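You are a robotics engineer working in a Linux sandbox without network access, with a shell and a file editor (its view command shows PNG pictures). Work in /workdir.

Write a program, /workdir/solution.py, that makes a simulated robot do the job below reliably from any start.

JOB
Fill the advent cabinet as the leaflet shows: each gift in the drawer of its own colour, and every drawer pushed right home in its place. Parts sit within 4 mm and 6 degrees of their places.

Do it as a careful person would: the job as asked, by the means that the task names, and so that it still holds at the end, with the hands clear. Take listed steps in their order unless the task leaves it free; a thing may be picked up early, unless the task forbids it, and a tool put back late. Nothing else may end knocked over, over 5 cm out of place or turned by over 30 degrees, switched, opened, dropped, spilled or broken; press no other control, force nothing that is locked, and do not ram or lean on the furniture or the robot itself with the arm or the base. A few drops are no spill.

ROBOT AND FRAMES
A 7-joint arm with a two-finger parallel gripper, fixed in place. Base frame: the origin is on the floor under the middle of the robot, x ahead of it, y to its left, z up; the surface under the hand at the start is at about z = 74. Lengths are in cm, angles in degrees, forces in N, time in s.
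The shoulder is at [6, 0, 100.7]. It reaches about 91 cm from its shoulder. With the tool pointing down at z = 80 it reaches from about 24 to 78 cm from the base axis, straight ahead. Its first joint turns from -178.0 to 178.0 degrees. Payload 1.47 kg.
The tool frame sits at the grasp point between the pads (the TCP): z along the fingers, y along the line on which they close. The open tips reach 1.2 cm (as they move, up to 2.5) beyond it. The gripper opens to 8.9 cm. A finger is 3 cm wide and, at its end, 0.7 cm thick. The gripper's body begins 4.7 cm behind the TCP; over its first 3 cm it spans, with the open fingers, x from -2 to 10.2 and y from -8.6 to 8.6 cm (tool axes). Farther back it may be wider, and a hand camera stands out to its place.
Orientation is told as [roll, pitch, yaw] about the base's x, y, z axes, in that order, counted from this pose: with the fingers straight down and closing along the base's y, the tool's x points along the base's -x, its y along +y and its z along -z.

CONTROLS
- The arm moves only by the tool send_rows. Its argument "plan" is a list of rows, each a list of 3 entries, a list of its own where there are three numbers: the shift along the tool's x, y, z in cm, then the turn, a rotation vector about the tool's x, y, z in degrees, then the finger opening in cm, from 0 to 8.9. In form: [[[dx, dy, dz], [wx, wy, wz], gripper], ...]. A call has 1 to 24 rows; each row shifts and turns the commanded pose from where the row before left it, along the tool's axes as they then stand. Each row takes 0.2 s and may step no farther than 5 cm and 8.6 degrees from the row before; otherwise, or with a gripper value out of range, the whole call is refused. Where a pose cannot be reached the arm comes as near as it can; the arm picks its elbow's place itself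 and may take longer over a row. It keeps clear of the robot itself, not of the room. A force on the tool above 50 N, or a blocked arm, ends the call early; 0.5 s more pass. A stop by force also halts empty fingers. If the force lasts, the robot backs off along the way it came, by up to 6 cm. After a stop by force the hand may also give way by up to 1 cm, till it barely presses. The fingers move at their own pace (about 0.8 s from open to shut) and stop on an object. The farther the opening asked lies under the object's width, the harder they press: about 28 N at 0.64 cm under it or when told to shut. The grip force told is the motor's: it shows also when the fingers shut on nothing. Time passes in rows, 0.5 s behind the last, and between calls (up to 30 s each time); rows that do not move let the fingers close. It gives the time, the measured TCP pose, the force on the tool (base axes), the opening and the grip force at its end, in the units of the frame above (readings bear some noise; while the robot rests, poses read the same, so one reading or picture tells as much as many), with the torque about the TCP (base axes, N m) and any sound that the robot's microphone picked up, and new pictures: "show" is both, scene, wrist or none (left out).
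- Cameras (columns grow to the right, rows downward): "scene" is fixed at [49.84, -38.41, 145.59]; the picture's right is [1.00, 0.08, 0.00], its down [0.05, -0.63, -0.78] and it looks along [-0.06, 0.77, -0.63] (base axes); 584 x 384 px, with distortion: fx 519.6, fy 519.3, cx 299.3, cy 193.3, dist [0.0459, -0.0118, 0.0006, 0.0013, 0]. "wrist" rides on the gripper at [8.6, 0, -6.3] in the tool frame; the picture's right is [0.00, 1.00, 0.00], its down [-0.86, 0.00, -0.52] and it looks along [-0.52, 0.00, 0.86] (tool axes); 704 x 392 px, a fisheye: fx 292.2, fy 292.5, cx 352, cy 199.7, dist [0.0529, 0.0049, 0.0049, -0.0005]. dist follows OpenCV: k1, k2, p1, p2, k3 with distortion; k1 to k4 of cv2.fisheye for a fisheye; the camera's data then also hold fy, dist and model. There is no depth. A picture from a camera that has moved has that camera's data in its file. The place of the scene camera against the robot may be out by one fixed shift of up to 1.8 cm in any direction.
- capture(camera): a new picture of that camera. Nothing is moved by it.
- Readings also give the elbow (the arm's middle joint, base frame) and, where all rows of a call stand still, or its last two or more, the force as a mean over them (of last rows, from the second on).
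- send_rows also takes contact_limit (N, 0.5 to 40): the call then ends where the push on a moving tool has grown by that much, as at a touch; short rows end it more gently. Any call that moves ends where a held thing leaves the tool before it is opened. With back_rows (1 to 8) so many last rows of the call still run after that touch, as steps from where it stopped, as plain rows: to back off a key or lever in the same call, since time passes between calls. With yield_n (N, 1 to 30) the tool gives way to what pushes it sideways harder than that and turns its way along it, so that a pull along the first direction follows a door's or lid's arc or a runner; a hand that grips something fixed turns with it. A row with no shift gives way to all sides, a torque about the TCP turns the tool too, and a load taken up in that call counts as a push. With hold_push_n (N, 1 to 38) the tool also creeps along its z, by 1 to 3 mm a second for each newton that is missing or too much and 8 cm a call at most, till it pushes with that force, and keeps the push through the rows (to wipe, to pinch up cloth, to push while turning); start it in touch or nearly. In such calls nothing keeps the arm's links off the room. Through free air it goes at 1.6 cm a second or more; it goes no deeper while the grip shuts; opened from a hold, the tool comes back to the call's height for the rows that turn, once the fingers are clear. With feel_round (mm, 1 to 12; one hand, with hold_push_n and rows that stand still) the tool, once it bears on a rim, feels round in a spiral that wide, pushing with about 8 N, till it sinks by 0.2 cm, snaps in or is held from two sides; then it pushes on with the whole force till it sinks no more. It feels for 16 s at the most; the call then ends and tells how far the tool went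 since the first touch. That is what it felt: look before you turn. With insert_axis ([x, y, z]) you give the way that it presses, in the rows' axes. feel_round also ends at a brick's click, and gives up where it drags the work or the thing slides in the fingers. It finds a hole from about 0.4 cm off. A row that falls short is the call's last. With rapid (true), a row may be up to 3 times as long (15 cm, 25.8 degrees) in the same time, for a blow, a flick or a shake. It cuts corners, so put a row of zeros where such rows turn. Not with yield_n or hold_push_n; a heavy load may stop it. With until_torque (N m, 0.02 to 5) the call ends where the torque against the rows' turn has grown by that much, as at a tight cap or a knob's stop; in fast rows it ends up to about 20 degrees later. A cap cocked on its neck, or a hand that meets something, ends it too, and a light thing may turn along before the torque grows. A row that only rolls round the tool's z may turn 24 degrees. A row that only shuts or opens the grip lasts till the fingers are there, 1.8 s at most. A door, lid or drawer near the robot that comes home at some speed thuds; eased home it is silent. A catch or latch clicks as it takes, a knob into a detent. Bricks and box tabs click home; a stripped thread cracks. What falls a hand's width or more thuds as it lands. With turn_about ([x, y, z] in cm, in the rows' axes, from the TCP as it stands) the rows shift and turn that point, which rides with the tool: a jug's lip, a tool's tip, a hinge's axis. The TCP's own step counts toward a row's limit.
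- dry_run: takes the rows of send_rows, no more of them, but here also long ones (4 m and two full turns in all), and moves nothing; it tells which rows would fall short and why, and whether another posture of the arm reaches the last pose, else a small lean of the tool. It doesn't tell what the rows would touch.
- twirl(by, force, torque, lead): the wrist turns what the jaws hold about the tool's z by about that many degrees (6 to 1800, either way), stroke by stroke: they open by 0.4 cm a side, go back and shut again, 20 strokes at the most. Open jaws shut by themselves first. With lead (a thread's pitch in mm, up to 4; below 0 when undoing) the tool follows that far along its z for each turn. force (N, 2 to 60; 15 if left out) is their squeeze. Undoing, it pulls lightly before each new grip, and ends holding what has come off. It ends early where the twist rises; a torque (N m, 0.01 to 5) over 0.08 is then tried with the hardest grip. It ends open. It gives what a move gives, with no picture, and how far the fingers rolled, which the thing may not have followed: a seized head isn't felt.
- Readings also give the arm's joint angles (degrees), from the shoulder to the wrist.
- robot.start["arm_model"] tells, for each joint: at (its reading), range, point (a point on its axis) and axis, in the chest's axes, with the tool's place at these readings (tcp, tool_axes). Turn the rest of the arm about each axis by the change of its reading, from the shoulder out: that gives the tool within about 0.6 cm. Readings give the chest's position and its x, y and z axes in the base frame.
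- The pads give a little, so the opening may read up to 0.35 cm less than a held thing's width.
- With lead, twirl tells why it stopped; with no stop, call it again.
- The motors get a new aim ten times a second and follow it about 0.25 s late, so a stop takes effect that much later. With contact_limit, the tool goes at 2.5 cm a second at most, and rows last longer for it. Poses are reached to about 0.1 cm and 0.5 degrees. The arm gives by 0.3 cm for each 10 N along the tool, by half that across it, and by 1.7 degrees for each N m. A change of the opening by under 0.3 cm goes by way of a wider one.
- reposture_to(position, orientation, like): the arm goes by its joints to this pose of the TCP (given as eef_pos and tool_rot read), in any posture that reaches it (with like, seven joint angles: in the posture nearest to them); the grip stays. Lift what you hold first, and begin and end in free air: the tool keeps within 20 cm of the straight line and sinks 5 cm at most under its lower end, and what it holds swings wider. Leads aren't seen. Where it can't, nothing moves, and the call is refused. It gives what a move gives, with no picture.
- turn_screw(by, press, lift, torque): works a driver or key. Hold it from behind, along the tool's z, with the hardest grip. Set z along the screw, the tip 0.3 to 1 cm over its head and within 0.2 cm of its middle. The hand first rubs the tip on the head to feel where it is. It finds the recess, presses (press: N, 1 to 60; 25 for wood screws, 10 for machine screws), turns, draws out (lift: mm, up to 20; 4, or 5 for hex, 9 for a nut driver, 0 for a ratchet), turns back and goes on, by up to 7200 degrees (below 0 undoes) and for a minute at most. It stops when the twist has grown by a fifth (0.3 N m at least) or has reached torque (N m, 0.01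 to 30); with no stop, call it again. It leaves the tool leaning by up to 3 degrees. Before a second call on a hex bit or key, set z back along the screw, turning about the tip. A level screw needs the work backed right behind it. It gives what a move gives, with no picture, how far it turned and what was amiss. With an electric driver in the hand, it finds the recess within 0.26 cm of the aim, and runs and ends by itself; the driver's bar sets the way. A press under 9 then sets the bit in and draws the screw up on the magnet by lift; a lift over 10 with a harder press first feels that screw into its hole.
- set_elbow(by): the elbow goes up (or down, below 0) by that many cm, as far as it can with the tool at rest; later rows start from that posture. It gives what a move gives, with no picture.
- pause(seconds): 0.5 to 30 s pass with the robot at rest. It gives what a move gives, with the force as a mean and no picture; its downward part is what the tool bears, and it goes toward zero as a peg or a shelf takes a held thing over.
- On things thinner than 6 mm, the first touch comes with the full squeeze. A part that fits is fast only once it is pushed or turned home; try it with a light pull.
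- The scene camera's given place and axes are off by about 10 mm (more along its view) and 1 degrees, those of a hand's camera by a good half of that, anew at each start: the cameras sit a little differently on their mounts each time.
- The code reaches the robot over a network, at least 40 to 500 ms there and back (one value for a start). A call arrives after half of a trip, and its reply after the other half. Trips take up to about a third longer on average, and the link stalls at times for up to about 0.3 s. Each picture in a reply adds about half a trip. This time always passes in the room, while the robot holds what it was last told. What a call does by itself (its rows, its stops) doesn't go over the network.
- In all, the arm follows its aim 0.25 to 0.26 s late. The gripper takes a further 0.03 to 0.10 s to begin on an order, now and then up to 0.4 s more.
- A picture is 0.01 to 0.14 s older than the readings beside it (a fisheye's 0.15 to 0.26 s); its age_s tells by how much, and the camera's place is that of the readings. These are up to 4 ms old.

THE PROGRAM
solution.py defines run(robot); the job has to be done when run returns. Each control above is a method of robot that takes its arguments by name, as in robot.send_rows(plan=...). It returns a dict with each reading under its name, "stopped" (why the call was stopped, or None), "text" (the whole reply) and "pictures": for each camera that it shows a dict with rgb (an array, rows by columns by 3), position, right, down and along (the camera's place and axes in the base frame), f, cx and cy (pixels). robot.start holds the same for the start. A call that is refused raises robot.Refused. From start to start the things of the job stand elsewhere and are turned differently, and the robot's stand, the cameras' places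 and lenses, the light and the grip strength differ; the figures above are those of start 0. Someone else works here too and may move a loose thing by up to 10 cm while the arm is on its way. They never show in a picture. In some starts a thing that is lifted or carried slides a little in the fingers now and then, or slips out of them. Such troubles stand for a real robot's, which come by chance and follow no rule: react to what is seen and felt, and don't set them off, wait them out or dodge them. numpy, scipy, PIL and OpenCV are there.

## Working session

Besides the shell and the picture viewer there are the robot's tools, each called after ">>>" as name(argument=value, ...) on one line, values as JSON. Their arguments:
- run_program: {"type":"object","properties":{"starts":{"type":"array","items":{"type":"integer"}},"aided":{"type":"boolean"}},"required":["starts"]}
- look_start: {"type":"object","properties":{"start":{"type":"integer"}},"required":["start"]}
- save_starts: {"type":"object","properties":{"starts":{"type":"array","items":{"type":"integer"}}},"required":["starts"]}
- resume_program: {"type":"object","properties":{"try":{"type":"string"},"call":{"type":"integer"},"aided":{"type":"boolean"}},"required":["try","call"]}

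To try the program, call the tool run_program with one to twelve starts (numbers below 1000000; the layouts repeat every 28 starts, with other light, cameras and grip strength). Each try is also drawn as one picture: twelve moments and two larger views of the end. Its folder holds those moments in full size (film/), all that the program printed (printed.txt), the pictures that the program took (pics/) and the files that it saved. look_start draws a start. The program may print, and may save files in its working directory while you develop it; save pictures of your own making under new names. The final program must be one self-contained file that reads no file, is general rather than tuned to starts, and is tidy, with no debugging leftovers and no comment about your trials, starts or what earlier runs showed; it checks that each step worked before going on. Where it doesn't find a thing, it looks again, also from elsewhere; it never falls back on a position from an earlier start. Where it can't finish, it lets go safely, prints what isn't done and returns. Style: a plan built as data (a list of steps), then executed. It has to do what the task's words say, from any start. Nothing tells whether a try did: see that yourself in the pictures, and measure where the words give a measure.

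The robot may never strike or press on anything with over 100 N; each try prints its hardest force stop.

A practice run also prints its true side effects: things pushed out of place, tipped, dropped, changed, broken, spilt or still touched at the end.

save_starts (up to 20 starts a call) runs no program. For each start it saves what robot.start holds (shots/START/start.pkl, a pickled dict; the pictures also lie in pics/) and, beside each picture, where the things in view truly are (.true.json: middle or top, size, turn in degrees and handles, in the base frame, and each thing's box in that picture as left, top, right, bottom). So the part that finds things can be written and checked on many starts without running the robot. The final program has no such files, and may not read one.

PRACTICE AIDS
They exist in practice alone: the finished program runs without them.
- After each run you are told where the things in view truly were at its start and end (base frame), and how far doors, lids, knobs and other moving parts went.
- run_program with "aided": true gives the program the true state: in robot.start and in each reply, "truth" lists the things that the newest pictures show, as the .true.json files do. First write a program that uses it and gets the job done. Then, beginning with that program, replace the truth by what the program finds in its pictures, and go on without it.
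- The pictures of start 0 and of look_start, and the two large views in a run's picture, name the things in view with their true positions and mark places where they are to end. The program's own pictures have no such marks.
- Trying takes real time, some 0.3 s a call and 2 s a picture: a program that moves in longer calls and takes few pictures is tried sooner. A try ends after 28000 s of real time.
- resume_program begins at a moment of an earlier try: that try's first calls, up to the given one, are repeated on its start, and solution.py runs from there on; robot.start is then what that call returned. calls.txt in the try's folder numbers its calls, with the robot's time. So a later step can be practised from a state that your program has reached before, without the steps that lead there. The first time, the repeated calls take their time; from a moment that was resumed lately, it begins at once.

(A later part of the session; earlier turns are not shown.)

```bash
cd /workdir && cat src/d_search.py src/e_arm.py
```

```text
# ---------------------------------------------------------------- searching the table

GRID_STEP, GRID_HALF, GRID_MIDDLE = 0.5, 160, np.array([40.0, 35.0])
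GRID = np.dstack(np.meshgrid(*[np.arange(-GRID_HALF, GRID_HALF + 1) * GRID_STEP] * 2)) + GRID_MIDDLE


def votes(colour, z, views, covering=()):
    """For each place of the grid at one height, the share of the views that show a colour there."""
    points = np.dstack([GRID, np.full(GRID.shape[:2], z)])
    total, count = 0, 0.1
    for view in views:
        pixels = view.project(points)
        seen = lookup(view.clear_of(covering), pixels) * (35 / np.linalg.norm(points - view.eye, axis=2)) ** 2
        total, count = total + seen * lookup(view.paint(colour), pixels), count + seen
    return (total / count).astype(np.float32)


def rim(colour, z, x, y, bands):
    """Signs along the four sides of a rectangle; a band is its distance outward from and to, and its weight."""
    return [(colour, z, [(x, (y[0] - b, y[0] - a), w) for a, b, w in bands]),
            (colour, z, [(x, (y[1] + a, y[1] + b), w) for a, b, w in bands]),
            (colour, z, [((x[0] - b, x[0] - a), y, w) for a, b, w in bands]),
            (colour, z, [((x[1] + a, x[1] + b), y, w) for a, b, w in bands])]


# A large thing is told by signs: a colour at a height, and weighted patches where it should or shouldn't be.
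SIGNS = {
    BOARD: rim("dark", TABLE_Z + 0.9, both(BOARD_SIZE[0] / 2), both(BOARD_SIZE[1] / 2), [(-4, 0, 1), (0, 4, -1)]),
    CABINET: rim("white", BOARD_Z + 1.8, both(PLINTH[0] / 2), (0, PLINTH[1]), [(-3, -1.5, -0.6), (-1, 1, 1), (2, 4, -0.6)])
    + [("wood", BOARD_Z + 9, [(both(9), (1, 5), 0.5)])],
    LEAFLET: [("white", TABLE_Z + 1, [(both(20), (0.5, 3), 1), (both(20), (-4, -1), -1)]),
              ("white", TABLE_Z + 1, [((-20, -17), (0.5, 6), 1), ((-25, -22), (0.5, 6), -1)]),
              ("white", TABLE_Z + 1, [((17, 20), (0.5, 6), 1), ((22, 25), (0.5, 6), -1)]),
              ("print", TABLE_Z + 12, [(both(20), (3, 9), 3)])]}


def likely_poses(shape, views, others, z, yaws, count):
    """Upright poses at which the signs of a large thing are best met."""
    maps = {key: votes(*key, views, others) for key in {sign[:2] for sign in SIGNS[shape]}}
    size, found = GRID.shape[:2], []
    for yaw in yaws:
        spin = cv2.getRotationMatrix2D((GRID_HALF, GRID_HALF), yaw, 1)
        sums = {key: np.pad(cv2.integral(cv2.warpAffine(m, spin, size), sdepth=cv2.CV_32F), 80, "edge")
                for key, m in maps.items()}
        score = 0
        for colour, height, patches in SIGNS[shape]:
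            contrast = 0
            for x, y, weight in patches:
                (x0, x1), (y0, y1) = (np.array([x, y]) / GRID_STEP).round().astype(int) + [80, 81]
                a, b, c, d = (sums[colour, height][j:j + size[0], i:i + size[1]] for j in (y0, y1) for i in (x0, x1))
                contrast = contrast + (a - b - c + d) * np.float32(weight / ((x1 - x0) * (y1 - y0)))
            score = score + np.sqrt(contrast.clip(0) + 0.03)
        offset = GRID.reshape(-1, 2)[score.argmax()] - GRID_MIDDLE
        found.append((score.max(), pose((*GRID_MIDDLE, z), turn(Z, yaw)) @ pose((*offset, 0))))
    poses = []
    for _, T in sorted(found, key=lambda f: -f[0]):
        if all(distance > 3 or angle > 15 for distance, angle in (apart(T, other) for other in poses)):
            poses.append(T)
    return poses[:count]


def best_fit(thing, poses, views, others, freedom):
    """Fit a large thing from each of the poses. Gives the share of its edges seen at the best, and that pose."""
    options = [thing.at(T) for T in poses]
    for option in options:
        fit([option], views, others, [9, 6], [FLAT])
        fit([option], views, others, [6, 4], [freedom])
    return max(((edge_support(o, views, others), o.pose) for o in options), key=lambda o: o[0])


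def find_blob(part, views, others):
    """Where the views best agree on a patch of a part's colour and size, and how well it is filled."""
    covering = [t for t in others if t.shape in (CABINET, LEAFLET) or t.colour == part.colour]
    seen = votes(part.paint, BOARD_Z - 0.2 + part.shape.high[2], views, covering)
    fill = cv2.GaussianBlur(seen, (0, 0), 3.2 if part.shape is DRAWER else 1.4)
    if part.shape is not DRAWER:
        fill -= 0.7 * cv2.GaussianBlur(seen, (0, 0), 4.5)
    return GRID.reshape(-1, 2)[fill.argmax()], fill.max()


def board_margin(board, points):
    """How far points lie inside the board's outline, seen from above."""
    return (np.array(BOARD_SIZE[:2]) / 2 - np.abs(apply(inverse(board.pose), points)[..., :2])).min(-1)


def likeness(part, views, others):
    """A score for a part's pose: about 1 where the views show it just so."""
    cover, trim, stray, _ = overlap(part, views, others)
    shown = np.concatenate([edges_shown(part, views, others, kind) for kind in (OUTLINE, CREASES)])
    return 0.7 * cover + 0.3 * shown.sum() / (len(shown) + 5) + 0.1 * (trim - stray)


def upward_axis(part):
    """The axis of a part that would point up if it lay level."""
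    up = part.pose[2, :3]
    if part.shape in (REEL, POT) and abs(up[2]) < 0.7:
        return unit(up * (1, 1, 0))
    return np.eye(3)[np.abs(up).argmax()] * np.sign(up[np.abs(up).argmax()])


def levelled(part):
    """A part's axes as they would be if it lay level."""
    return align(part.pose[:3, :3] @ upward_axis(part), Z) @ part.pose[:3, :3]


def lean_on(board, part):
    """Stand a part on the table where it is, tipped outward just enough to clear the board's edge."""
    margin = board_margin(board, part.place)
    inward = unit(np.array([board_margin(board, part.place + 0.1 * axis) - margin for axis in (X, Y, Z)]))
    R = levelled(part)
    # Seen along the edge, corners are complex numbers; a line through the edge must pass under all of them.
    corners = part.shape.corners @ R.T @ (inward + 1j * Z) * np.exp(1j * np.radians(np.arange(42)))[:, None]
    corners += margin - 1j * (corners.imag.min(1, keepdims=True) + BOARD_SIZE[2])
    gaps = np.multiply.outer(np.exp(-1j * np.radians(np.arange(0, 91, 2))), corners).imag.min(2).max(0)
    angle = np.flatnonzero(gaps < -0.03).max(initial=-1) + 1
    part.pose = standing(part.shape, part.place, turn(np.cross(inward, Z), angle) @ R, TABLE_Z)


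Guess = namedtuple("Guess", "part leans doubt")


def ways_to_lie(part, place, board):
    """The poses in which a part may lie at a place: on the board, beside it, or leaning on its edge.

    Each comes with a doubt that is the greater the rarer such a pose is.
    """
    shape, margin = part.shape, board_margin(board, np.array([*place[:2], BOARD_Z]))
    floors = [z for z, possible in ((BOARD_Z, margin > -0.6), (TABLE_Z, margin < 0.6 - shape.high[0])) if possible]
    for up, period in RESTS[shape]:
        for yaw in range(0, period, 30 if period < 360 else 45):
            R, doubt = turn(Z, yaw) @ align(up, Z), 0.0 if up is Z else 0.04
            for floor in floors:
                yield Guess(part.at(standing(shape, place, R, floor)), False, doubt)
            if -shape.radius - 0.3 < margin < 0.8:
                yield Guess(part.at(standing(shape, place, R, TABLE_Z)), True, doubt)


def find_rest(part, place, views, others, board):
    """How a part lies near a place, and the score of that pose. The pose that it was known in has a head start."""
    def refine(guess, some_views, reaches):
        for reach in reaches:
            if guess.leans:
                lean_on(board, guess.part)
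            fit([guess.part], some_views, others, [reach], [FLAT])

    def score(guess):
        """A part that seems to lie flat against the board's edge more likely leans on it."""
        margins = board_margin(board, apply(guess.part.pose, part.shape.corners))
        against = guess.part.bottom < BOARD_Z - 0.1 and is_level(guess.part) and margins.max() > -0.4
        return likeness(guess.part, views, others) - guess.doubt - 0.06 * against

    first = part.at(standing(part.shape, place, np.eye(3), BOARD_Z - 0.2))
    centre_on_colour(first, views[:2], others)
    guesses = list(ways_to_lie(part, first.place, board))
    for guess in guesses:
        refine(guess, views[:2], [max(5, round(0.6 * views[0].focal[0] / np.linalg.norm(first.place - views[0].eye))), 5])
    guesses = sorted(guesses, key=lambda g: g.doubt - np.dot(overlap(g.part, views[:2], others), (1, 0.1, -0.1, 0)))[:6]
    if part.pose is not None and np.linalg.norm(part.place - first.place) < 1.5:
        guesses.append(Guess(part.at(part.pose), not is_level(part), -0.03))
    for guess in guesses:
        refine(guess, views, [6, 4, 3])
    return max(((score(guess), guess.part.pose) for guess in guesses), key=lambda o: o[0])


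def is_level(part):
    """Whether a part lies flat on one of its faces or, if it is round, on its side."""
    up = np.abs(part.pose[2, :3])
    return up.max() > 0.9998 or part.shape in (REEL, POT) and up[2] < 0.02


def orient_drawer(drawer, views, others, known):
    """Of a drawer's four poses with the same silhouette, the one whose knob and hollow the views show."""
    def score(option):
        _, trim, stray, _ = overlap(option, views, others)
        knob, creases = (edges_shown(option, views, others, kind, 1.4) ** 2 - 0.33 for kind in (TRIM, CREASES))
        return (trim - 4 * stray + (0.2 * knob.sum() + 0.05 * creases.sum()) / len(views)
                + 0.3 * (option.tilt < 45) + 0.3 * (known is not None and apart(option.pose, known)[1] < 20))

    return max((drawer.at(drawer.pose @ pose(R=R)) for R in (np.eye(3), turn(X, 180), turn(Y, 180), turn(Z, 180))),
               key=score).pose


def find_seat(gift, drawer, view):
    """Where a view from above shows a gift's top, brighter than the drawer's floor, and how well: up to 1."""
    shape, top = gift.shape, gift.shape.solids[0]
    rim = np.array([edge for edge in top.edges(0.3) if edge[0, 2] > top.corners[:, 2].max() - 0.01])
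    inward = -(rim[:, 2] + rim[:, 3]) * (1, 1, 0)
    bevel = 0.0 if shape is REEL else 0.12
    rings = rim[:, 0] + np.multiply.outer(bevel + np.array([-0.08, 0.12, 0.32]), inward)
    sides = np.array([inward @ side > 0.6 for side in (X, Y, -X, -Y)]).T
    light = np.log(cv2.GaussianBlur(view.rgb.mean(2), (0, 0), 0.6) + 0.02)

    def best(xs, ys, yaws):
        places, found = np.array(list(itertools.product(xs, ys, [0]))), []
        for yaw in [0] if shape in (REEL, POT) else yaws:
            points = apply(drawer.pose, apply(seat(gift, yaw=yaw), rings)[:, None] + places[:, None])
            outer, middle, inner = lookup(light, view.project(points))
            contrast = np.tanh((2 * middle - outer - inner) / 0.15) @ sides / sides.sum(0)
            score = (contrast.mean(1) + contrast.min(1)) / 2
            found.append((score.max(), *places[score.argmax(), :2], yaw))
        return max(found)

    room = DRAWER_SIZE[:2] / 2 - DRAWER_WALL - shape.high[:2] + 0.1
    _, x, y, yaw = best(np.arange(*both(room[0]), 0.1), np.arange(*both(room[1]), 0.1), range(-42, 46, 6))
    near = np.linspace(-1, 1, 9)
    score, x, y, yaw = best(x + 0.12 * near, y + 0.12 * near, yaw + 4 * near)
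    return seat(gift, x, y, yaw), score


# ---------------------------------------------------------------- the arm

REST_AXES = np.diag([-1.0, 1.0, -1.0])
WRIST_LENGTH, FULL_STRETCH = 24.7, 72.0
STRIDE = 3.0


def hand(towards, pitch=0.0):
    """Tool axes with the camera on the side of this heading, and the fingers tipped that way by pitch."""
    return turn(Z, towards) @ turn(Y, -pitch) @ np.diag([1.0, -1.0, -1.0])


class Kinematics:
    """The arm's model. Its plain postures have the elbow about upright and the wrist untwisted."""

    AGILITY = np.array([1, 1, 0.3, 1, 1, 1, 1])

    def __init__(self, start):
        model, chest = start["arm_model"], np.array(start["chest position"])
        self.zero = np.array(model["at"])
        self.points, self.axes = np.array(model["point"]) + chest, unit(np.array(model["axis"]))
        self.tool = pose(np.array(model["tcp"]) + chest, np.array(model["tool_axes"]).T)
        self.shoulder = self.points[0]
        self.low, self.high = (np.array(model["range"]) + [10, -10]).T
        self.low[2:6], self.high[2:5] = (-45, 31, -140, -30), (45, 173, 140)

    def forward(self, joints):
        """The tool's pose, and a point on each joint's axis with its direction."""
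        R, t = np.eye(3), np.zeros(3)
        points, axes = np.empty((7, 3)), np.empty((7, 3))
        for i in range(7):
            points[i], axes[i] = R @ self.points[i] + t, R @ self.axes[i]
            R = R @ turn(self.axes[i], joints[i] - self.zero[i])
            t = points[i] - R @ self.points[i]
        return pose(t, R) @ self.tool, points, axes

    def polar(self, point):
        """The distance and the bearing of a point from the shoulder, seen from above."""
        offset = point[:2] - self.shoulder[:2]
        return np.linalg.norm(offset), heading(offset)

    def cartesian(self, radius, bearing, z):
        return turn(Z, bearing) @ X * radius + [*self.shoulder[:2], z]

    def stretch(self, T):
        """How far the wrist is from the shoulder."""
        return np.linalg.norm(apply(T, (0, 0, -WRIST_LENGTH)) - self.shoulder)

    def solve(self, T, seed):
        """The posture near the seed that reaches a pose with room to spare, or None."""
        joints = np.array(seed, float)
        joints[2] /= 2
        for _ in range(25):
            now, points, axes = self.forward(joints)
            turn_left = 0.5 * np.cross(now[:3, :3].T, T[:3, :3].T).sum(0)
            error = np.r_[(T[:3, 3] - now[:3, 3]) / 30, turn_left]
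            if np.abs(error).max() < 1e-3:
                fits = (joints >= self.low).all() and (joints <= self.high).all() and apart(now, T)[1] < 1
                return joints if fits else None
            J = np.vstack([np.cross(axes, now[:3, 3] - points).T / 30, axes.T]) * self.AGILITY
            step = self.AGILITY * (J.T @ np.linalg.solve(J @ J.T + 1e-4 * np.eye(6), error))
            joints += np.degrees(step) * min(1, 0.6 / np.abs(step).max())
        return None

    def posture(self, T):
        """A posture for a pose, or None."""
        if self.stretch(T) > FULL_STRETCH:
            return None
        radius, bearing = self.polar(apply(T, (0, 0, -WRIST_LENGTH)))
        shoulder, elbow = np.interp(radius, [20, 50, 72], [-30, 20, 65]), np.interp(radius, [20, 50, 72], [155, 105, 45])
        bend = turn(Y, shoulder + elbow).T @ turn(Z, bearing).T @ T[:3, 2]
        flexion = angle_between(bend, Z)
        roll, spin = np.clip(heading(bend), -100, 100) * min(1, flexion / 25), self.parameters(T)[5]
        return self.solve(T, [bearing, shoulder, 0, elbow, roll, max(10, flexion), -spin - roll / 2])

    def track(self, poses):
        """The postures along a way, or None if the arm can't follow it."""
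        postures = [self.posture(poses[0])]
        for T in poses[1:]:
            if postures[-1] is None:
                break
            postures.append(self.solve(T, postures[-1]))
        return None if postures[-1] is None else postures

    def parameters(self, T):
        """A tool pose as the arm sees it: radius, bearing, height, two angles of lean, and the hand's spin."""
        radius, bearing = self.polar(T[:3, 3])
        R = turn(Z, bearing).T @ T[:3, :3]
        lean = align(-Z, R[:, 2])
        return np.array([radius, bearing, T[2, 3], *rotvec(lean)[:2], heading(lean.T @ R[:, 0])])

    def from_parameters(self, radius, bearing, z, roll, pitch, spin):
        return pose(self.cartesian(radius, bearing, z), turn(Z, bearing) @ from_rotvec((roll, pitch, 0)) @ hand(spin))

    def raised(self, T, height):
        """The pose brought to a height; far out, the hand leans outward as much as the arm's length needs."""
        T = shifted(T, Z * (height - T[2, 3]))
        outward = turn(Z, self.polar(T[:3, 3])[1]) @ -Y
        options = [pose(T[:3, 3], turn(outward, lean) @ T[:3, :3]) for lean in range(0, 41, 5)]
        return next((P for P in options if self.stretch(P) < FULL_STRETCH - 0.3), T)

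    def arc(self, A, B, level):
        """Poses on the way from A (left out) to B that goes round the robot and never winds the wrist up.

        The hand's lean keeps to the arm, or with level it spins along with the hand, so that a load doesn't tip.
        """
        a, b = self.parameters(A), self.parameters(B)
        length = np.linalg.norm([b[0] - a[0], np.radians(b[1] - a[1]) * max(a[0], b[0]), b[2] - a[2]])
        angle = abs(b[1] + b[5] - a[1] - a[5]) + np.linalg.norm((b - a)[3:5]) * (0.3 if level else 1)
        way = np.linspace(a, b, int(max(length / STRIDE, angle / 7.5)) + 2)
        if level:
            leans = np.linspace(*[turn(Z, -p[5])[:2, :2] @ p[3:5] for p in (a, b)], len(way))
            way[:, 3:5] = [turn(Z, p[5])[:2, :2] @ lean for p, lean in zip(way, leans)]
        return [self.from_parameters(*p) for p in way[1:]]


def between(A, B, share):
    return pose(A[:3, 3] + (B[:3, 3] - A[:3, 3]) * share, A[:3, :3] @ from_rotvec(rotvec(A[:3, :3].T @ B[:3, :3]) * share))


def line(A, B, step=STRIDE, swing=8.4):
    """Poses on the straight way from A (left out) to B, at most step cm and swing degrees apart."""
    distance, angle = apart(A, B)
    n = int(max(distance / step, angle / swing)) + 1
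    return [between(A, B, k / n) for k in range(1, n + 1)]


class Arm:
    """Sends moves to the robot and keeps its last readings."""

    def __init__(self, robot):
        self.robot, self.grip = robot, WIDE_OPEN
        self.note(robot.start)

    def note(self, reading):
        turned = Rotation.from_euler("xyz", reading["tool_rot"], degrees=True).as_matrix()
        self.reading, self.opening, self.joints = reading, reading["opening"], np.array(reading["joint angles"])
        self.pose = pose(reading["eef_pos"], turned @ REST_AXES)

    def send(self, rows, **options):
        """Gives True if all rows ran."""
        for first in range(0, len(rows), 24):
            self.note(self.robot.send_rows(plan=rows[first:first + 24], **options))
            if self.reading["stopped"] or any(key.startswith("out of reach") for key in self.reading):
                return False
        return True

    def rest(self, rows=1, **options):
        return self.send([[[0, 0, 0], [0, 0, 0], self.grip]] * rows, **options)

        self.grip = float(np.clip(opening, 0, WIDE_OPEN))
        self.rest(2)

    def follow(self, poses, pace=4.0, swing=8.4, **options):
        """Go through the poses, at most pace cm and swing degrees in a row."""
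        rows, now = [], self.pose
        for target in poses:
            for T in line(now, target, pace, swing):
                step = inverse(now) @ T
                rows.append([step[:3, 3].tolist(), rotvec(step[:3, :3]).tolist(), self.grip])
                now = T
        return self.send(rows, **options)

    def settle(self, T, within):
        """Take out an error that is left at a pose."""
        distance, angle = apart(self.pose, T)
        if distance > within or angle > 8 * within:
            self.follow([T], 0.5)

    def reposture(self, T, joints):
        """Go to a pose by the joints."""
        angles = Rotation.from_matrix(T[:3, :3] @ REST_AXES).as_euler("xyz", degrees=True)
        self.note(self.robot.reposture_to(position=T[:3, 3].tolist(), orientation=angles.tolist(), like=joints.tolist()))
```

```bash
cd /workdir && cat src/f_world.py src/g_planner.py
```

```text
# ---------------------------------------------------------------- what is where

class World:
    """The things on the table, as far as the pictures have shown them. A thing without a pose is missing."""

    def __init__(self, arm):
        self.arm, self.camera = arm, Camera()
        self.table = Thing("table", TABLE, T=pose(Z * TABLE_Z))
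        self.board, self.leaflet = Thing("board", BOARD), Thing("leaflet", LEAFLET)
        self.cabinet = Thing("cabinet", CABINET)
        self.drawers = {c: Thing(f"{c} drawer", DRAWER, c) for c, _, _, _ in LEAFLET_STEPS}
        self.gifts = {c: Thing(f"{c} gift", shape, c) for c, shape, _, _ in LEAFLET_STEPS}
        self.parts = [*self.drawers.values(), *self.gifts.values()]
        self.things = [self.board, self.cabinet, self.leaflet, *self.parts]

    def known(self):
        """The things found, but for the board that lies under them."""
        return [t for t in self.things[1:] if t.pose is not None]

    def besides(self, thing):
        """The things found, but for this one and what it holds."""
        return [t for t in self.known() if t is not thing and t.holder is not thing and not t.is_packed]

    def missing(self):
        return [t for t in self.things if t.offset is None]

    def loose(self):
        return [t for t in self.parts if t.holder is None and t.pose is not None]

    def picture(self):
        self.arm.rest(show="wrist")
        return View(self.arm.reading["pictures"]["wrist"], self.camera, self.arm.pose, self.arm.opening)

    def calibrate(self, things, views, reaches):
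        """Learn the camera's place from things that are known to stand flat."""
        fit(things, views, self.known(), reaches, [FLAT] * len(things), self.camera)
        for view in views:
            view.mask_fingers()

    def find(self, thing, views):
        """Search the views for a thing; it gets a pose only if they show it well."""
        others = self.besides(thing)
        if thing is self.board:
            poses = likely_poses(BOARD, views, [], TABLE_Z, range(0, 180, 3), 1)
            score, T = best_fit(thing, poses, views, [], FLAT)
            found = score > 0.25
        elif thing is self.leaflet:
            facing = heading(self.board.place) - 90 + np.arange(-60, 61, 3)
            poses = likely_poses(LEAFLET, views, [t for t in others if t is self.cabinet], TABLE_Z, facing, 3)
            score, T = best_fit(thing, poses, views, others, FLAT)
            found = score > 0.4
        elif thing is self.cabinet:
            poses = likely_poses(CABINET, views, [], BOARD_Z, range(0, 360, 3), 2)
            poses += [T @ pose(Y * (PLINTH[1] - 2 * PLINTH_LIP), turn(Z, 180)) for T in poses]
            score, T = best_fit(thing, poses, views, others, ANY_WAY)
            found = score > 0.68
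        else:
            place, fill = find_blob(thing, views, others)
            return fill > (0.55 if thing.shape is DRAWER else 0.15) and self.identify(thing, place, views)
        thing.pose = T if found else None
        return found

    def identify(self, part, place, views):
        """Work out how a loose part lies near a place."""
        others = self.besides(part)
        guess = part.at(pose((*place[:2], BOARD_Z + 1)))
        views = sorted(views, key=lambda v: np.linalg.norm(v.eye - guess.place) / (overlap(guess, [v], others).seen + 1e-3))[:4]
        score, T = find_rest(part, place, views, others, self.board)
        if score < 0.4 or overlap(part.at(T), views, others).seen < 0.5:
            return False
        part.put(orient_drawer(part.at(T), views, others, part.pose) if part.shape is DRAWER else T)
        return True

    def review(self, view):
        """Search a view for the parts that it doesn't show as expected; those that aren't in it are missing."""
        for part in self.loose():
            if np.linalg.norm(part.place - view.eye) < 45:
                cover, _, _, seen = overlap(part, [view], self.besides(part))
                if seen > 0.8 and cover < (0.5 if part.shape is DRAWER else 0.25):
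                    if not self.find(part, [view]) and cover < 0.15:
                        part.lose()

    def follow_cabinet(self, view):
        """Correct the cabinet's place from a near view; it is missing if the view doesn't show it there."""
        cabinet = self.cabinet
        fit([cabinet], [view], self.known(), [14, 8, 5, 3, 3], [FLAT])
        if edge_support(cabinet, [view], self.known(), tolerance=2) < 0.55:
            cabinet.lose()

    def follow_load(self, load, view):
        """Find how a held part sits in the fingers. Gives how far it has slid, and by what angle it has turned."""
        before, closing = load.pose, self.arm.pose[:3, 1]
        ray = unit(load.place - view.eye)
        twists = [[*closing, 0, 0, 0], [*np.cross(closing, ray), 0, 0, 0]]
        if load.shape is DRAWER:
            twists += [[*ray, 0, 0, 0], [0, 0, 0, *closing]]
        fit([load], [view], self.besides(load), [16, 10], [np.transpose(twists[:2])])
        fit([load], [view], self.besides(load), [8, 5, 3, 3], [np.transpose(twists)])
        return np.linalg.norm(np.cross(load.place - before[:3, 3], closing)), apart(load.pose, before)[1]

    def follow_gift(self, colour, view):
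        """Find a gift in its drawer. Gives False if the view doesn't show it there."""
        gift, drawer = self.gifts[colour], self.drawers[colour]
        T, score = find_seat(gift, drawer, view)
        if score > 0.65:
            gift.put(drawer.pose @ T, drawer)
        return score > 0.65

    def follow_drawer(self, drawer, view):
        """Find how far out of its cell a drawer stands. Gives False if the view doesn't show it there."""
        along = np.r_[self.cabinet.pose[:3, 1], 0, 0, 0][:, None]
        fit([drawer], [view], self.besides(drawer), [14, 8, 4, 3], [along])
        return overlap(drawer, [view], self.besides(drawer)).cover > 0.5


# ---------------------------------------------------------------- planning grips and ways

HOVER = 7.0            # the hand looks at a thing from this far over its grip
LIFT = 1.8             # a thing is lifted this far, and higher only where its way needs it
FRONT_PITCH = 30.0     # the hand's lean while it works at the cabinet's front
LOOK_GAP = 3.5         # a held drawer waits this far before its cell while the camera takes aim
SLIDE_IN = 3.6         # how far a drawer is slid into its cell before it is let go
GIFT_BITE = 0.7        # how much of a gift the fingertips cover to put it in
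TIPS_IN_DRAWER = 0.6   # fingers that hold a gift fit this far into a drawer
GIFT_BACK = 0.12       # a gift is put this far behind the middle, since it lags as its drawer is pushed home

# The space that parts are kept out of where the cabinet is to stand.
CABINET_ROOM = Shape([box(both(15), (-2, 16), (0, 12))], 2.0)

Grip = namedtuple("Grip", "pose width opening")
Move = namedtuple("Move", "grip target")

# Grips on a loose part: the hand's pitch, and how far the fingertips' middle is off the part's along z and x.
BITES = [(0, 0.3, 0), (15, 0.3, 0.4), (-15, 0.3, -0.4), (30, 0.3, 0.8), (0, -0.25, 0), (-30, 0.3, -0.8),
         (45, 0.3, 1.1), (60, -0.35, 0.2), (-30, -0.2, 0.7)]


def above(T, height=None):
    """The pose over a grip from which the hand looks and comes down; the gable's grip is high already."""
    height = height or (HOVER if T[2, 3] < BOARD_Z + 12 else HOVER - 2)
    back = Z - T[:3, 2]
    return shifted(T, back * height / back[2])


def grips_at(tips, R, width):
    """A grip with the middle of the fingertips at a place, for a roomy and for a narrow approach."""
    T = pose(tips - R[:, 2] * tip_reach(width), R)
    return [Grip(T, width, round(width + room, 1)) for room in (1.7, 0.9)]


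def width_along(shape, axis):
    return np.ptp(shape.painted_corners @ axis)


def loose_grips(part):
    """Grips on a part however it lies, in its own frame."""
    up = part.pose[2, :3]
    axes = [X, Y, Z]
    if part.shape in (REEL, POT):
        first = heading(up) + 90
        axes = [turn(Z, first + a) @ X for a in range(0, 180, 30)] + [Z]
    grips = []
    for y in [sign * axis for axis in axes for sign in (1, -1) if abs(axis @ up) < 0.55]:
        z = unit(y * (y @ up) - up)
        for pitch, deep, aside in BITES:
            R = np.array([np.cross(y, z), y, z]).T @ turn(Y, pitch)
            over_knob = part.shape is DRAWER and y[1] != 0
            tips = Z * 0.4 if over_knob else R @ (aside, 0, deep)
            grips += grips_at(tips, R, width_along(part.shape, y))
    return grips


def grips_for(grips, up):
    """Those grips with which a part can be set down with this axis up."""
    return [g for g in grips for x, y, z in [up @ g.pose[:3, :3]] if -0.52 < x < 0.88 and abs(y) < 0.55 and z < 0]


def top_grips(gift):
    """Grips on the very top of an upright gift, across that side which goes along the drawer."""
    step = {PARCEL: 180, CUBE: 90}.get(gift.shape, 30)
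    tips = Z * (gift.shape.high[2] - GIFT_BITE)
    return [g for a in range(0, 360, step) for g in grips_at(tips, hand(a), width_along(gift.shape, hand(a)[:, 1]))]


def front_grips():
    """Grips on the front of a drawer's sides, which leave the rest free to go into a cell."""
    R = hand(90, FRONT_PITCH)
    w, d, h = DRAWER_SIZE
    corner = R[:, 0] * FINGER_HALF_WIDTH
    return grips_at(np.array([0, d / 2 - SLIDE_IN - 0.25 - corner[1], 0.4 - h / 2 + corner[2]]), R, w)


def gable_grips():
    tips = np.array([0, BODY_DEPTH - GABLE_THICKNESS / 2, GABLE_TOP - 3.6])
    return [Grip(pose(tips - hand(a, p)[:, 2] * tip_reach(0.4), hand(a, p)), GABLE_THICKNESS, 3.0)
            for p in (0, 15, 30) for a in (0, 180)]


def drop_poses():
    """The hand's poses, in a drawer's frame, at which it lets a gift go."""
    return [pose(Z * (DRAWER_SIZE[2] / 2 - TIPS_IN_DRAWER + tip_reach(2.5)), hand(a)) for a in (0, 180)]


def touch_grips(gift):
    """Shut fingers on the top of a gift that stands in the middle of a drawer, in the drawer's frame."""
    top = seat(gift)[2, 3] + gift.shape.high[2]
    return [Grip(pose(Z * (top + tip_reach(0)), hand(a)), 0, 0) for a in range(0, 360, 90)]


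def push_pose(short):
    """The hand's pose, in the frame of a drawer that is home, with the fingers so far short of its front."""
    R = hand(90, FRONT_PITCH)
    return pose(np.array([0, -DRAWER_SIZE[1] / 2 - short, 0.2]) - R @ (FINGER_HALF_WIDTH, 0, tip_reach(2.1)), R)


def before_cell(distance):
    """A drawer's pose, in the frame of its home, with its back so far before the cabinet's front."""
    return pose((0, -DRAWER_SIZE[1] - HOME_DEPTH - distance, 0.12))


def anywhere(*_):
    return True


class Planner:
    """Finds grips, spots and ways that the arm can reach without touching anything."""

    def __init__(self, kinematics, world):
        self.kinematics, self.world = kinematics, world
        self.failures = []

    def obstacles(self, but=()):
        return [t for t in self.world.known()
                if t not in but and t.holder not in but and t.holder is not self.world.arm and not t.is_packed]

    def touched(self, bodies, obstacles, margin):
        """The obstacles that one of the bodies comes too near to."""
        return [t for t in obstacles if any(is_near(b, t, margin + 1.2 * (t.shape is LEAFLET)) for b in bodies)]

    def hand_at(self, T, opening):
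        return Thing("hand", hand_shape(round(opening, 1)), T=T)

    def is_clear(self, T, opening, obstacles, margin=0.3):
        body = self.hand_at(T, opening)
        floors = [t for t in (self.world.table, self.world.board) if t.pose is not None]
        return not self.touched([body], floors, 0.15) and not any(self.touched([body], [t], margin) for t in obstacles)

    def can_descend(self, T, grip, obstacles):
        """Whether the hand can come down to a pose from above, and close or open there."""
        way = [T] + line(T, above(T), 2.4)
        margin = 0.15 + (grip.opening - grip.width) / 5
        if not (self.is_clear(T, grip.width, [], margin) and all(self.is_clear(P, grip.opening, obstacles, margin) for P in way)
                and self.is_clear(way[-1], grip.opening, obstacles, 1.0)):
            return False
        postures = self.kinematics.track([way[-1], T])
        return postures is not None and all(joints[5] > 6 for joints in postures)

    def strain(self, T):
        """How awkward a pose is for the arm."""
        radius, _, _, roll, pitch, spin = self.kinematics.parameters(T)
        return np.hypot(roll, pitch) / 12 + (spin / 110) ** 4 + (max(0, abs(radius - 53) - 8) / 7) ** 2

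    def usable_grips(self, thing, grips, obstacles=None):
        """Those of the grips with which the hand can take a thing: the best first, those that have failed last."""
        obstacles = self.obstacles([thing]) if obstacles is None else obstacles
        now = self.kinematics.parameters(self.world.arm.pose)[5]

        def cost(grip):
            T = thing.pose @ grip.pose
            failed = sum(np.allclose(T[:3, 3], F[:3, 3], atol=1) and apart(T, F)[1] < 20 for F in self.failures)
            return (self.strain(T) + abs(self.kinematics.parameters(T)[5] - now) / 150 + 3 * failed
                    + 3 * (grip.opening - grip.width < 1.2) + 2 * (grip.width > 5) + abs(T[2, 1]) * 3)

        return (g for g in sorted(grips, key=cost) if self.can_descend(thing.pose @ g.pose, g, obstacles))

    def has_grip(self, thing, grips, obstacles=None):
        return next(self.usable_grips(thing, grips, obstacles), None) is not None

    def is_flat(self, part):
        """Whether a part stands level, well on the board or well beside it."""
        margins = board_margin(self.world.board, apply(part.pose, part.shape.painted_corners))
        return part.tilt < 1 and (margins.min() > -0.45 * part.shape.radius or margins.max() < -0.4)

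    def is_ready(self, part, obstacles):
        """Whether a gift can be picked, or a drawer be filled and picked, right where it stands."""
        if not self.is_flat(part):
            return False
        if part.shape is not DRAWER:
            return self.has_grip(part, top_grips(part), obstacles)
        drops = [Grip(T, 2.5, 3.4) for T in drop_poses()]
        return (self.has_grip(part, front_grips()[:1], obstacles) and self.has_grip(part, drops, obstacles)
                and not self.touched([part], obstacles, 1.0))

    def spots(self, part, up, obstacles):
        """Free poses on the board for a part with one of its axes up, the handiest first."""
        board, shape = self.world.board, part.shape
        half = np.array(BOARD_SIZE[:2]) / 2 - shape.radius - 0.5
        places = apply(board.pose, [(x, y, 0) for x in np.linspace(*both(half[0]), 23) for y in np.linspace(*both(half[1]), 10)])
        room = np.min([t.shape.hull.distance(apply(inverse(t.pose), places + Z * 2)) - 3 * (t.shape.radius > 10)
                       for t in obstacles], axis=0) - shape.high[1]
        radius = np.array([self.kinematics.polar(p)[0] for p in places])
        cost = (np.linalg.norm(places - part.place, axis=1) / 15 + (np.maximum(0, np.abs(radius - 53) - 4) / 5) ** 2
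                + np.maximum(0, 5 - room) * 0.7)
        for i in [i for i in np.argsort(cost) if room[i] > 1.2][:45]:
            facing = self.kinematics.polar(places[i])[1] - 90
            for yaw in (0, 40, -40, 80, -80, 120, -120, 180):
                yield standing(shape, places[i], turn(Z, facing + yaw) @ align(up, Z), BOARD_Z)

    def move_to_spot(self, part, up, accept, keep_clear=(), held_by=None):
        """A grip and a free spot, with this axis of the part up, that accept(part there, obstacles) agrees to."""
        obstacles = self.obstacles([part])
        grips = [held_by] if held_by else list(itertools.islice(self.usable_grips(part, grips_for(loose_grips(part), up)), 6))
        for target in self.spots(part, up, obstacles + list(keep_clear)) if grips else ():
            there = part.at(target)
            if self.touched([there], obstacles + list(keep_clear), 1.2) or not accept(there, obstacles):
                continue
            for grip in grips:
                T = target @ grip.pose
                if abs(self.kinematics.parameters(T)[5]) < 155 and self.can_descend(T, grip, obstacles):
                    return Move(grip, target)
        return None

    def relocation(self, part, keep_clear=()):
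        """A move that makes a part ready, or brings it nearer to that. A toppled one is turned a quarter at a time."""
        axis = upward_axis(part)

        def can_be_righted(there, obstacles):
            return self.has_grip(there, grips_for(loose_grips(there), Z), obstacles)

        if axis[2] > 0:
            aims = [(Z, self.is_ready), (Z, anywhere)]
        elif axis[2] < 0:
            aims = [(side, can_be_righted) for side in (Y, X, -Y, -X)]
        else:
            aims = [(Z, self.is_ready), (axis, can_be_righted)]
        aims.append((part.pose[2, :3], anywhere))
        return next(filter(None, (self.move_to_spot(part, *aim, keep_clear) for aim in aims)), None)

    def in_the_way(self, part):
        """The fewest things that must go for the hand to take a part, and the hand where it would grip."""
        fixed = [t for t in self.obstacles([part]) if t.shape in (CABINET, LEAFLET)]
        for standing_by in (fixed, [t for t in fixed if t.shape is LEAFLET]):
            options = []
            for grip in itertools.islice(self.usable_grips(part, loose_grips(part), standing_by), 20):
                T = part.pose @ grip.pose
                hands = [self.hand_at(P, grip.opening) for P in (T, shifted(T, Z * 3.5), above(T))]
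                options.append((self.touched(hands, self.obstacles([part]), 0.6), hands))
            options = [(things, hands) for things, hands in options if things]
            if options:
                return min(options, key=lambda o: len(o[0]))
        return [], []

    def lane(self, cabinet, home):
        """The hand's poses as it brings a drawer down before a cell, slides it in and pushes it home."""
        grip = front_grips()[0].pose
        way = [cabinet @ home @ before_cell(d) @ grip for d in (LOOK_GAP, 0.5, -SLIDE_IN)]
        return [shifted(way[0], Z * 4), *way, cabinet @ home @ push_pose(0)]

    def is_workable(self, T):
        """Whether a cabinet at this pose stands flat on the board with all of its cells in easy reach."""
        plinth = apply(T, CABINET.solids[0].corners)
        lanes = [self.lane(T, cell(column, row)) for column in (0, 3) for row in (0, 1)]
        leaflet = [t for t in self.obstacles() if t.shape is LEAFLET]
        return (board_margin(self.world.board, plinth).min() > -0.5 and angle_between(T[:3, 2], Z) < 1.5
                and abs(self.kinematics.parameters(lanes[0][1])[5] + self.kinematics.parameters(lanes[3][1])[5]) < 110
                and all(self.kinematics.track(way) and self.is_clear(way[-1], 6, leaflet) for way in lanes))

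    def shut_in(self, cabinet):
        """The loose parts that a cabinet keeps the hand from."""
        leaflet = [t for t in self.obstacles() if t.shape is LEAFLET]
        return [part for part in self.touched([cabinet], self.world.loose(), 9)
                if not self.has_grip(part, loose_grips(part), [cabinet, *leaflet])
                and self.has_grip(part, loose_grips(part), leaflet)]

    def cabinet_move(self, stuck=(), held_by=None):
        """A move that makes the cabinet workable, and the few parts that must go first; none of them is stuck."""
        cabinet, board = self.world.cabinet, self.world.board.pose
        if board[:2, 1] @ (board[:2, 3] - self.kinematics.shoulder[:2]) < 0:
            board = board @ pose(R=turn(Z, 180))
        fixed = [t for t in self.obstacles([cabinet]) if t.shape is LEAFLET]
        grips = [held_by] if held_by else list(self.usable_grips(cabinet, gable_grips(), fixed))
        options = []
        for x, y in itertools.product(range(-18, 19, 3), (6.5, 4, 1.5)):
            there = cabinet.at(board @ pose((x, y, BOARD_SIZE[2])))
            crowd = self.touched([there], self.world.loose(), 2.0)
            if not self.touched([there], fixed, 1.5) and not set(crowd) & set(stuck):
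                options.append((len(crowd) + abs(x) / 9 + (6.5 - y) / 4, there, crowd))
        for _, there, crowd in sorted(options, key=lambda o: o[0]):
            grip = next((g for g in grips if self.can_descend(there.pose @ g.pose, g, fixed)), None)
            if grip and self.is_workable(there.pose):
                crowd += [part for part in self.shut_in(there) if part not in crowd]
                if not set(crowd) & set(stuck):
                    return Move(grip, there.pose), crowd
        return None, []

    def route(self, goal, opening, load=None):
        """The lowest free way to a pose, as legs: straight up, across, and up or down. None if there is none."""
        start, obstacles = self.world.arm.pose, self.obstacles([load] if load else [])
        level = load is not None and load.shape in (DRAWER, CABINET)
        lowest = start[2, 3] if load else max(start[2, 3], goal[2, 3])
        for height in lowest + np.r_[0:8:1.5, 9:max(10, 112 - lowest):3]:
            A, B = (self.kinematics.raised(T, height) for T in (start, goal))
            legs = [line(start, A), self.kinematics.arc(A, B, level), line(B, goal)]
            way = [T for leg in legs for T in leg if apart(T, start)[0] + apart(T, start)[1] / 5 > 0.8] or [goal]
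            if all(self.is_passable(T, opening, load, obstacles, start, goal) for T in way):
                postures = self.kinematics.track(way)
                if postures and all(self.forearm_is_clear(q) for q in postures[::2]):
                    return legs
        return None

    def is_passable(self, T, opening, load, obstacles, start, goal):
        """Whether the hand and its load have room at a pose of a way; less will do near its ends."""
        aside = min(np.linalg.norm((T - E)[:2, 3]) + apart(T, E)[1] / 5 for E in (start, goal))
        margin = min(1.2, 0.1 + 0.4 * aside)
        if load and self.touched([load.at(T @ load.offset)], [*obstacles, self.world.board], margin):
            return False
        return self.is_clear(T, opening, obstacles, margin)

    def forearm_is_clear(self, joints):
        points = np.linspace(*self.kinematics.forward(joints)[1][[3, 5]], 8)
        return all(t.shape.hull.distance(apply(inverse(t.pose), points)).min() > 6.5
                   for t in self.obstacles() if t.shape in (CABINET, LEAFLET))
```

```bash
cd /workdir && sed -n 1,300p src/h_job.py
```

```text
# ---------------------------------------------------------------- handling things

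# Where the hand looks over the table from: radius, bearing, height, pitch and spin.
LOOKOUTS = [(43, 50, 103, 38, 0), (47, 88, 103, 31, 0), (67, 80, 106, 22, 0), (70, 54, 106, 20, 0),
            (68, 26, 106, 24, 0), (46, 10, 103, 35, 0), (46, 55, 103, 25, -100)]
FURTHER_LOOKOUTS = [(42, -25, 103, 25, 0), (66, -5, 106, 25, 0), (40, 30, 104, 0, 0), (40, 75, 104, 0, 0),
                    (64, 100, 106, 25, 0), (44, 120, 103, 25, 0)]

# Sideways and upward shifts tried, one after the other, where a drawer meets the rim of its cell.
NUDGES = [(0, 0), (0, 0.12), (0, -0.12), (0.15, 0), (-0.15, 0), (0, 0.25), (0, -0.22)]


class Setback(Exception):
    """Something didn't go as planned; the hand is free to move, and the step can be tried again."""


class Handler:
    """Looks for things, picks them up and puts them down."""

    def __init__(self, robot):
        self.arm, self.kinematics = Arm(robot), Kinematics(robot.start)
        self.world = World(self.arm)
        self.planner = Planner(self.kinematics, self.world)
        self.load = self.grip = self.aim = None
        self.given_up = set()

    # ---- moving

    def move(self, poses, pace=4.0, swing=8.4, **options):
        """Follow the poses. Gives False if something stopped the arm; a lost load is a setback."""
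        contents = [gift for gift in self.world.gifts.values() if self.load and gift.holder is self.load]
        if contents:
            pace, swing = min(pace, 1.6), min(swing, 2.6)
        arrived = self.arm.follow(poses, pace, swing, **options)
        if self.load and (self.arm.opening < 0.5 * self.grip.width or "left the tool" in (self.arm.reading["stopped"] or "")):
            lost, self.load = self.load, None
            for thing in (*contents, lost):
                thing.lose()
            self.arm.set_grip(self.grip.opening)
            raise Setback(f"the {lost.name} slipped out of the fingers")
        return arrived

    def way_to(self, goal, opening):
        """A free way to a pose. Fingers that have far to go close before it, or open after it."""
        widths = (self.grip.width,) if self.load else (opening, self.arm.opening)
        return self.planner.route(goal, min(max(widths), min(widths) + 1), self.load)

    def travel(self, goal, opening=None):
        """Go to a pose by a free way; empty fingers take the opening."""
        arm, legs = self.arm, self.way_to(goal, opening)
        if legs is None:
            raise Setback("there is no free way")
        if not self.load and opening < arm.opening - 1:
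            arm.set_grip(opening)
        elif not self.load and opening < arm.opening + 1:
            arm.grip = opening
        # A leg's last pose comes twice, so that the corner isn't cut.
        starts = [arm.pose] + [leg[-1] for leg in legs]
        way = [T for start, leg in zip(starts, legs) if max(apart(start, leg[-1])) > 0.3 for T in (*leg, leg[-1])]
        if not self.move(way[:-1]):
            raise Setback("the arm was stopped on its way")
        if not self.load:
            if arm.grip != opening:
                arm.set_grip(opening)
            self.straighten()

    def straighten(self):
        """Bring elbow and wrist back to their plain posture where they have wandered off; higher up if need be."""
        arm, here = self.arm, self.arm.pose
        for T, worth_it in ((here, 30), (shifted(here, Z * max(0, 102 - here[2, 3])), 70)):
            plain = self.kinematics.posture(T)
            if plain is None or plain[5] < 15 or np.abs(plain - arm.joints)[[2, 4]].max() < worth_it:
                break
            if T is not here:
                self.move([T])
            if all(self.planner.is_clear(self.kinematics.forward(joints)[0], arm.opening, self.planner.obstacles(), 1.5)
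                   for joints in np.linspace(arm.joints, plain, 9)[1:-1]):
                arm.reposture(T, plain)
                break
        if apart(arm.pose, here)[0] > 1:
            self.move([here])

    def feel_down(self, T, limit=4.0):
        """Come down to a pose, the last of it slowly. Gives how far over it something stopped the hand."""
        self.move(line(self.arm.pose, above(T, 0.8), 0.5) + line(above(T, 0.8), T, 0.17), contact_limit=limit)
        return self.arm.pose[2, 3] - T[2, 3]

    # ---- looking

    def look(self):
        """Take a picture and bring the world up to date with it; a part that has gone from sight is a setback."""
        view = self.world.picture()
        missing = self.world.missing()
        self.world.review(view)
        for thing in self.world.missing():
            if thing not in missing:
                raise Setback(f"the {thing.name} is no longer where it was")
            if thing.colour:
                self.world.find(thing, [view])
        return view

    def lookout(self, radius, bearing, z, pitch, spin):
        return pose(self.kinematics.cartesian(radius, bearing, z), hand(bearing + spin, pitch))

    def views_from(self, lookouts):
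        """Pictures from those of the lookouts that the hand can get to."""
        for goal in itertools.starmap(self.lookout, lookouts):
            if self.way_to(goal, WIDE_OPEN):
                self.travel(goal, WIDE_OPEN)
                yield self.world.picture()

    def travel_to_one_of(self, goals, opening):
        self.travel(next((goal for goal in goals if self.way_to(goal, opening)), goals[0]), opening)

    def lookouts_over(self, place):
        radius, bearing = self.kinematics.polar(place)
        return [(np.clip(radius - 6, 42, 66), bearing, 99, 25, 0), (np.clip(radius, 44, 68), bearing - 12, 102, 10, 40)]

    def survey(self):
        """Look over the whole table, learn the camera's place and find all things."""
        world, first = self.world, self.lookout(*LOOKOUTS[0])
        if not self.way_to(first, WIDE_OPEN) or abs(self.arm.joints[6]) > 150:
            self.arm.reposture(first, self.kinematics.posture(first))
        views = list(self.views_from(LOOKOUTS))
        if not world.find(world.board, views):
            views += self.views_from(FURTHER_LOOKOUTS)
            if not world.find(world.board, views):
                raise Setback("the board isn't to be seen")
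        world.calibrate([world.board], views, [10, 7, 4, 3])
        for thing in world.missing():
            world.find(thing, views)
        level = [d for d in world.drawers.values() if d.pose is not None and self.planner.is_flat(d)]
        world.calibrate([world.board, *level], views, [4, 3, 3])
        if world.cabinet.pose is not None:
            fit([world.cabinet], views, world.known(), [4, 3, 3])
        self.search()

    def search(self):
        """Look for what is missing: first round the place where it was lost, then from all the lookouts."""
        world = self.world
        wanted = [t for t in world.missing() if t not in self.given_up]
        near = [at for t in wanted[:2] if t.lost_at is not None for at in self.lookouts_over(t.lost_at)[::-1]]
        views = []
        for view in self.views_from(near + LOOKOUTS + FURTHER_LOOKOUTS if wanted else []):
            views.append(view)
            world.review(view)
            for thing in world.missing():
                if thing.colour or len(views) > 1:
                    any(world.find(thing, some) for some in (views, [view])[:len(views)])
            if set(world.missing()) <= self.given_up:
                return
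        self.given_up.update(world.missing())

    def locate(self, thing):
        """Make sure that a thing's place is known, by a new search if need be."""
        if thing.pose is None:
            self.given_up.discard(thing)
            self.search()
        if thing.pose is None:
            raise Setback(f"the {thing.name} isn't to be seen")

    def inspect(self, thing):
        """Look closely at the thing under the hand; at one that may lean, from two sides."""
        views = [self.look()]
        if thing is self.world.cabinet:
            self.world.follow_cabinet(views[0])
        else:
            if not is_level(thing) or abs(board_margin(self.world.board, thing.place)) < thing.shape.high[1] + 0.3:
                here = self.arm.pose
                asides = [shifted(here @ pose(by), Z * 2) for by in ((0, 5, 0), (0, -5, 0), (-4, 0, 0))]
                self.travel_to_one_of(asides + [here], self.arm.grip)
                views.append(self.look())
            if not self.world.find(thing, views):
                thing.lose()
        if thing.pose is None:
            raise Setback(f"the {thing.name} is no longer where it was")
        return views[0]

    # ---- gripping

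    def reach_for(self, thing, choose):
        """Bring the hand over a thing and look at it, till the move that choose() gives can start from there."""
        move = choose()
        for _ in range(4):
            if move is None:
                break
            self.aim = thing.pose @ move.grip.pose
            self.travel(above(self.aim), move.grip.opening)
            place = thing.place
            view = self.inspect(thing)
            move = choose()
            if move and np.linalg.norm(thing.place - place) < 1.5:
                return move, view
        raise Setback(f"the {thing.name} can't be gripped as it lies")

    def pick(self, thing, grip):
        T = self.aim = thing.pose @ grip.pose
        distance, angle = apart(self.arm.pose, above(T))
        if distance > 1 or angle > 6 or abs(grip.opening - self.arm.grip) > 0.05:
            self.travel(above(T), grip.opening)
        else:
            self.move([above(T)])
        if self.feel_down(T) > 0.35:
            self.move([above(T)], 2)
            raise Setback(f"the fingers met something on their way to the {thing.name}")
        self.arm.settle(T, 0.17)
        self.arm.set_grip(0)
        if not -0.35 < self.arm.opening - grip.width < 0.3 or self.arm.opening < 0.15:
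            self.arm.set_grip(max(grip.opening, self.arm.opening + 0.6))
            self.move([above(T)], 2)
            raise Setback(f"the fingers didn't close squarely on the {thing.name}")
        # The pads centre the thing and square it up; along them it stays where it was.
        offset = inverse(self.arm.pose) @ thing.pose
        square = inverse(grip.pose)
        offset[1, 3], offset[:3, :3] = square[1, 3], align(offset[:3, :3] @ grip.pose[:3, 1], Y) @ offset[:3, :3]
        thing.put(self.arm.pose @ offset, self.arm)
        self.load, self.grip, self.aim = thing, grip, None
        self.move([shifted(self.arm.pose, Z * LIFT)], 0.6)

    def let_go(self, opening, holder=None):
        thing, T = self.load, self.load.pose
        self.arm.set_grip(opening)
        thing.put(T, holder)
        self.load = None

    def set_down(self, target):
        """Carry the load to a pose on the board and leave it there."""
        thing = self.load
        T = target @ inverse(thing.offset)
        self.travel(above(T, LIFT + 2 * (thing is not self.world.cabinet)))
        if self.feel_down(shifted(T, -0.1 * Z), 9.0 if thing is self.world.cabinet else 3.0) > 1.2:
            self.move([above(T)], 1)
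            raise Setback(f"the spot for the {thing.name} is no longer free")
        self.let_go(self.grip.opening)
        thing.put(standing(thing.shape, target[:3, 3], levelled(thing.at(target)), BOARD_Z))
        self.move([above(T)], 2)

    def relocate(self, part, keep_clear=(), patience=2):
        """Move a part to a handier spot; whatever keeps the hand from it goes first."""
        if self.planner.relocation(part, keep_clear) is None and patience:
            things, hands = self.planner.in_the_way(part)
            for other in things:
                if other is self.world.cabinet:
                    self.move_cabinet([part])
                elif other.colour and other.holder is None:
                    self.relocate(other, [*keep_clear, *hands], patience - 1)
        move, _ = self.reach_for(part, lambda: self.planner.relocation(part, keep_clear))
        self.pick(part, move.grip)
        self.set_down(move.target)

    def make_ready(self, part):
        for _ in range(4):
            self.locate(part)
            if self.planner.is_ready(part, self.planner.obstacles([part])):
                return
            self.relocate(part)
        raise Setback(f"the {part.name} won't stand where it can be used")

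    def move_cabinet(self, stuck):
        """Lift the cabinet by its gable and stand it on the board, facing the robot and clear of the stuck parts."""
        cabinet = self.world.cabinet
        move, crowd = self.planner.cabinet_move(stuck)
        if move is None:
            raise Setback("there is no spot for the cabinet")
        room = Thing("room", CABINET_ROOM, T=move.target)
        for part in crowd:
            self.relocate(part, [room], 1)
        self.reach_for(cabinet, lambda: move)
        self.pick(cabinet, move.grip)
        self.set_down(move.target)
        self.see_cabinet()

    def see_cabinet(self):
        """Look at the cabinet's front from a little way off."""
        cabinet = self.world.cabinet
        self.travel_to_one_of([cabinet.pose @ pose((0, -back, z), hand(90, pitch))
                               for back, z, pitch in ((9, 19, 45), (8, 19, 30), (6, 20, 15))], WIDE_OPEN)
        self.world.follow_cabinet(self.look())
        if cabinet.pose is None:
            raise Setback("the cabinet is no longer where it was")

    def put_load_down(self):
        """Leave what is held at a free spot, the same way up."""
        load, planner = self.load, self.planner
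        grip = self.grip._replace(pose=inverse(load.offset))
        if load is self.world.cabinet:
            move, _ = planner.cabinet_move(self.world.loose(), grip)
        else:
            move = (planner.move_to_spot(load, upward_axis(load), planner.is_ready, held_by=grip)
                    or planner.move_to_spot(load, upward_axis(load), anywhere, held_by=grip))
        if move is None:
            raise Setback(f"there is no spot for the {load.name}")
        self.set_down(move.target)

    def regroup(self):
        """After a setback: put down what is held, look round the hand's place, and find what is missing."""
        world = self.world
        if world.board.pose is None:
            return
        if self.aim is not None:
```

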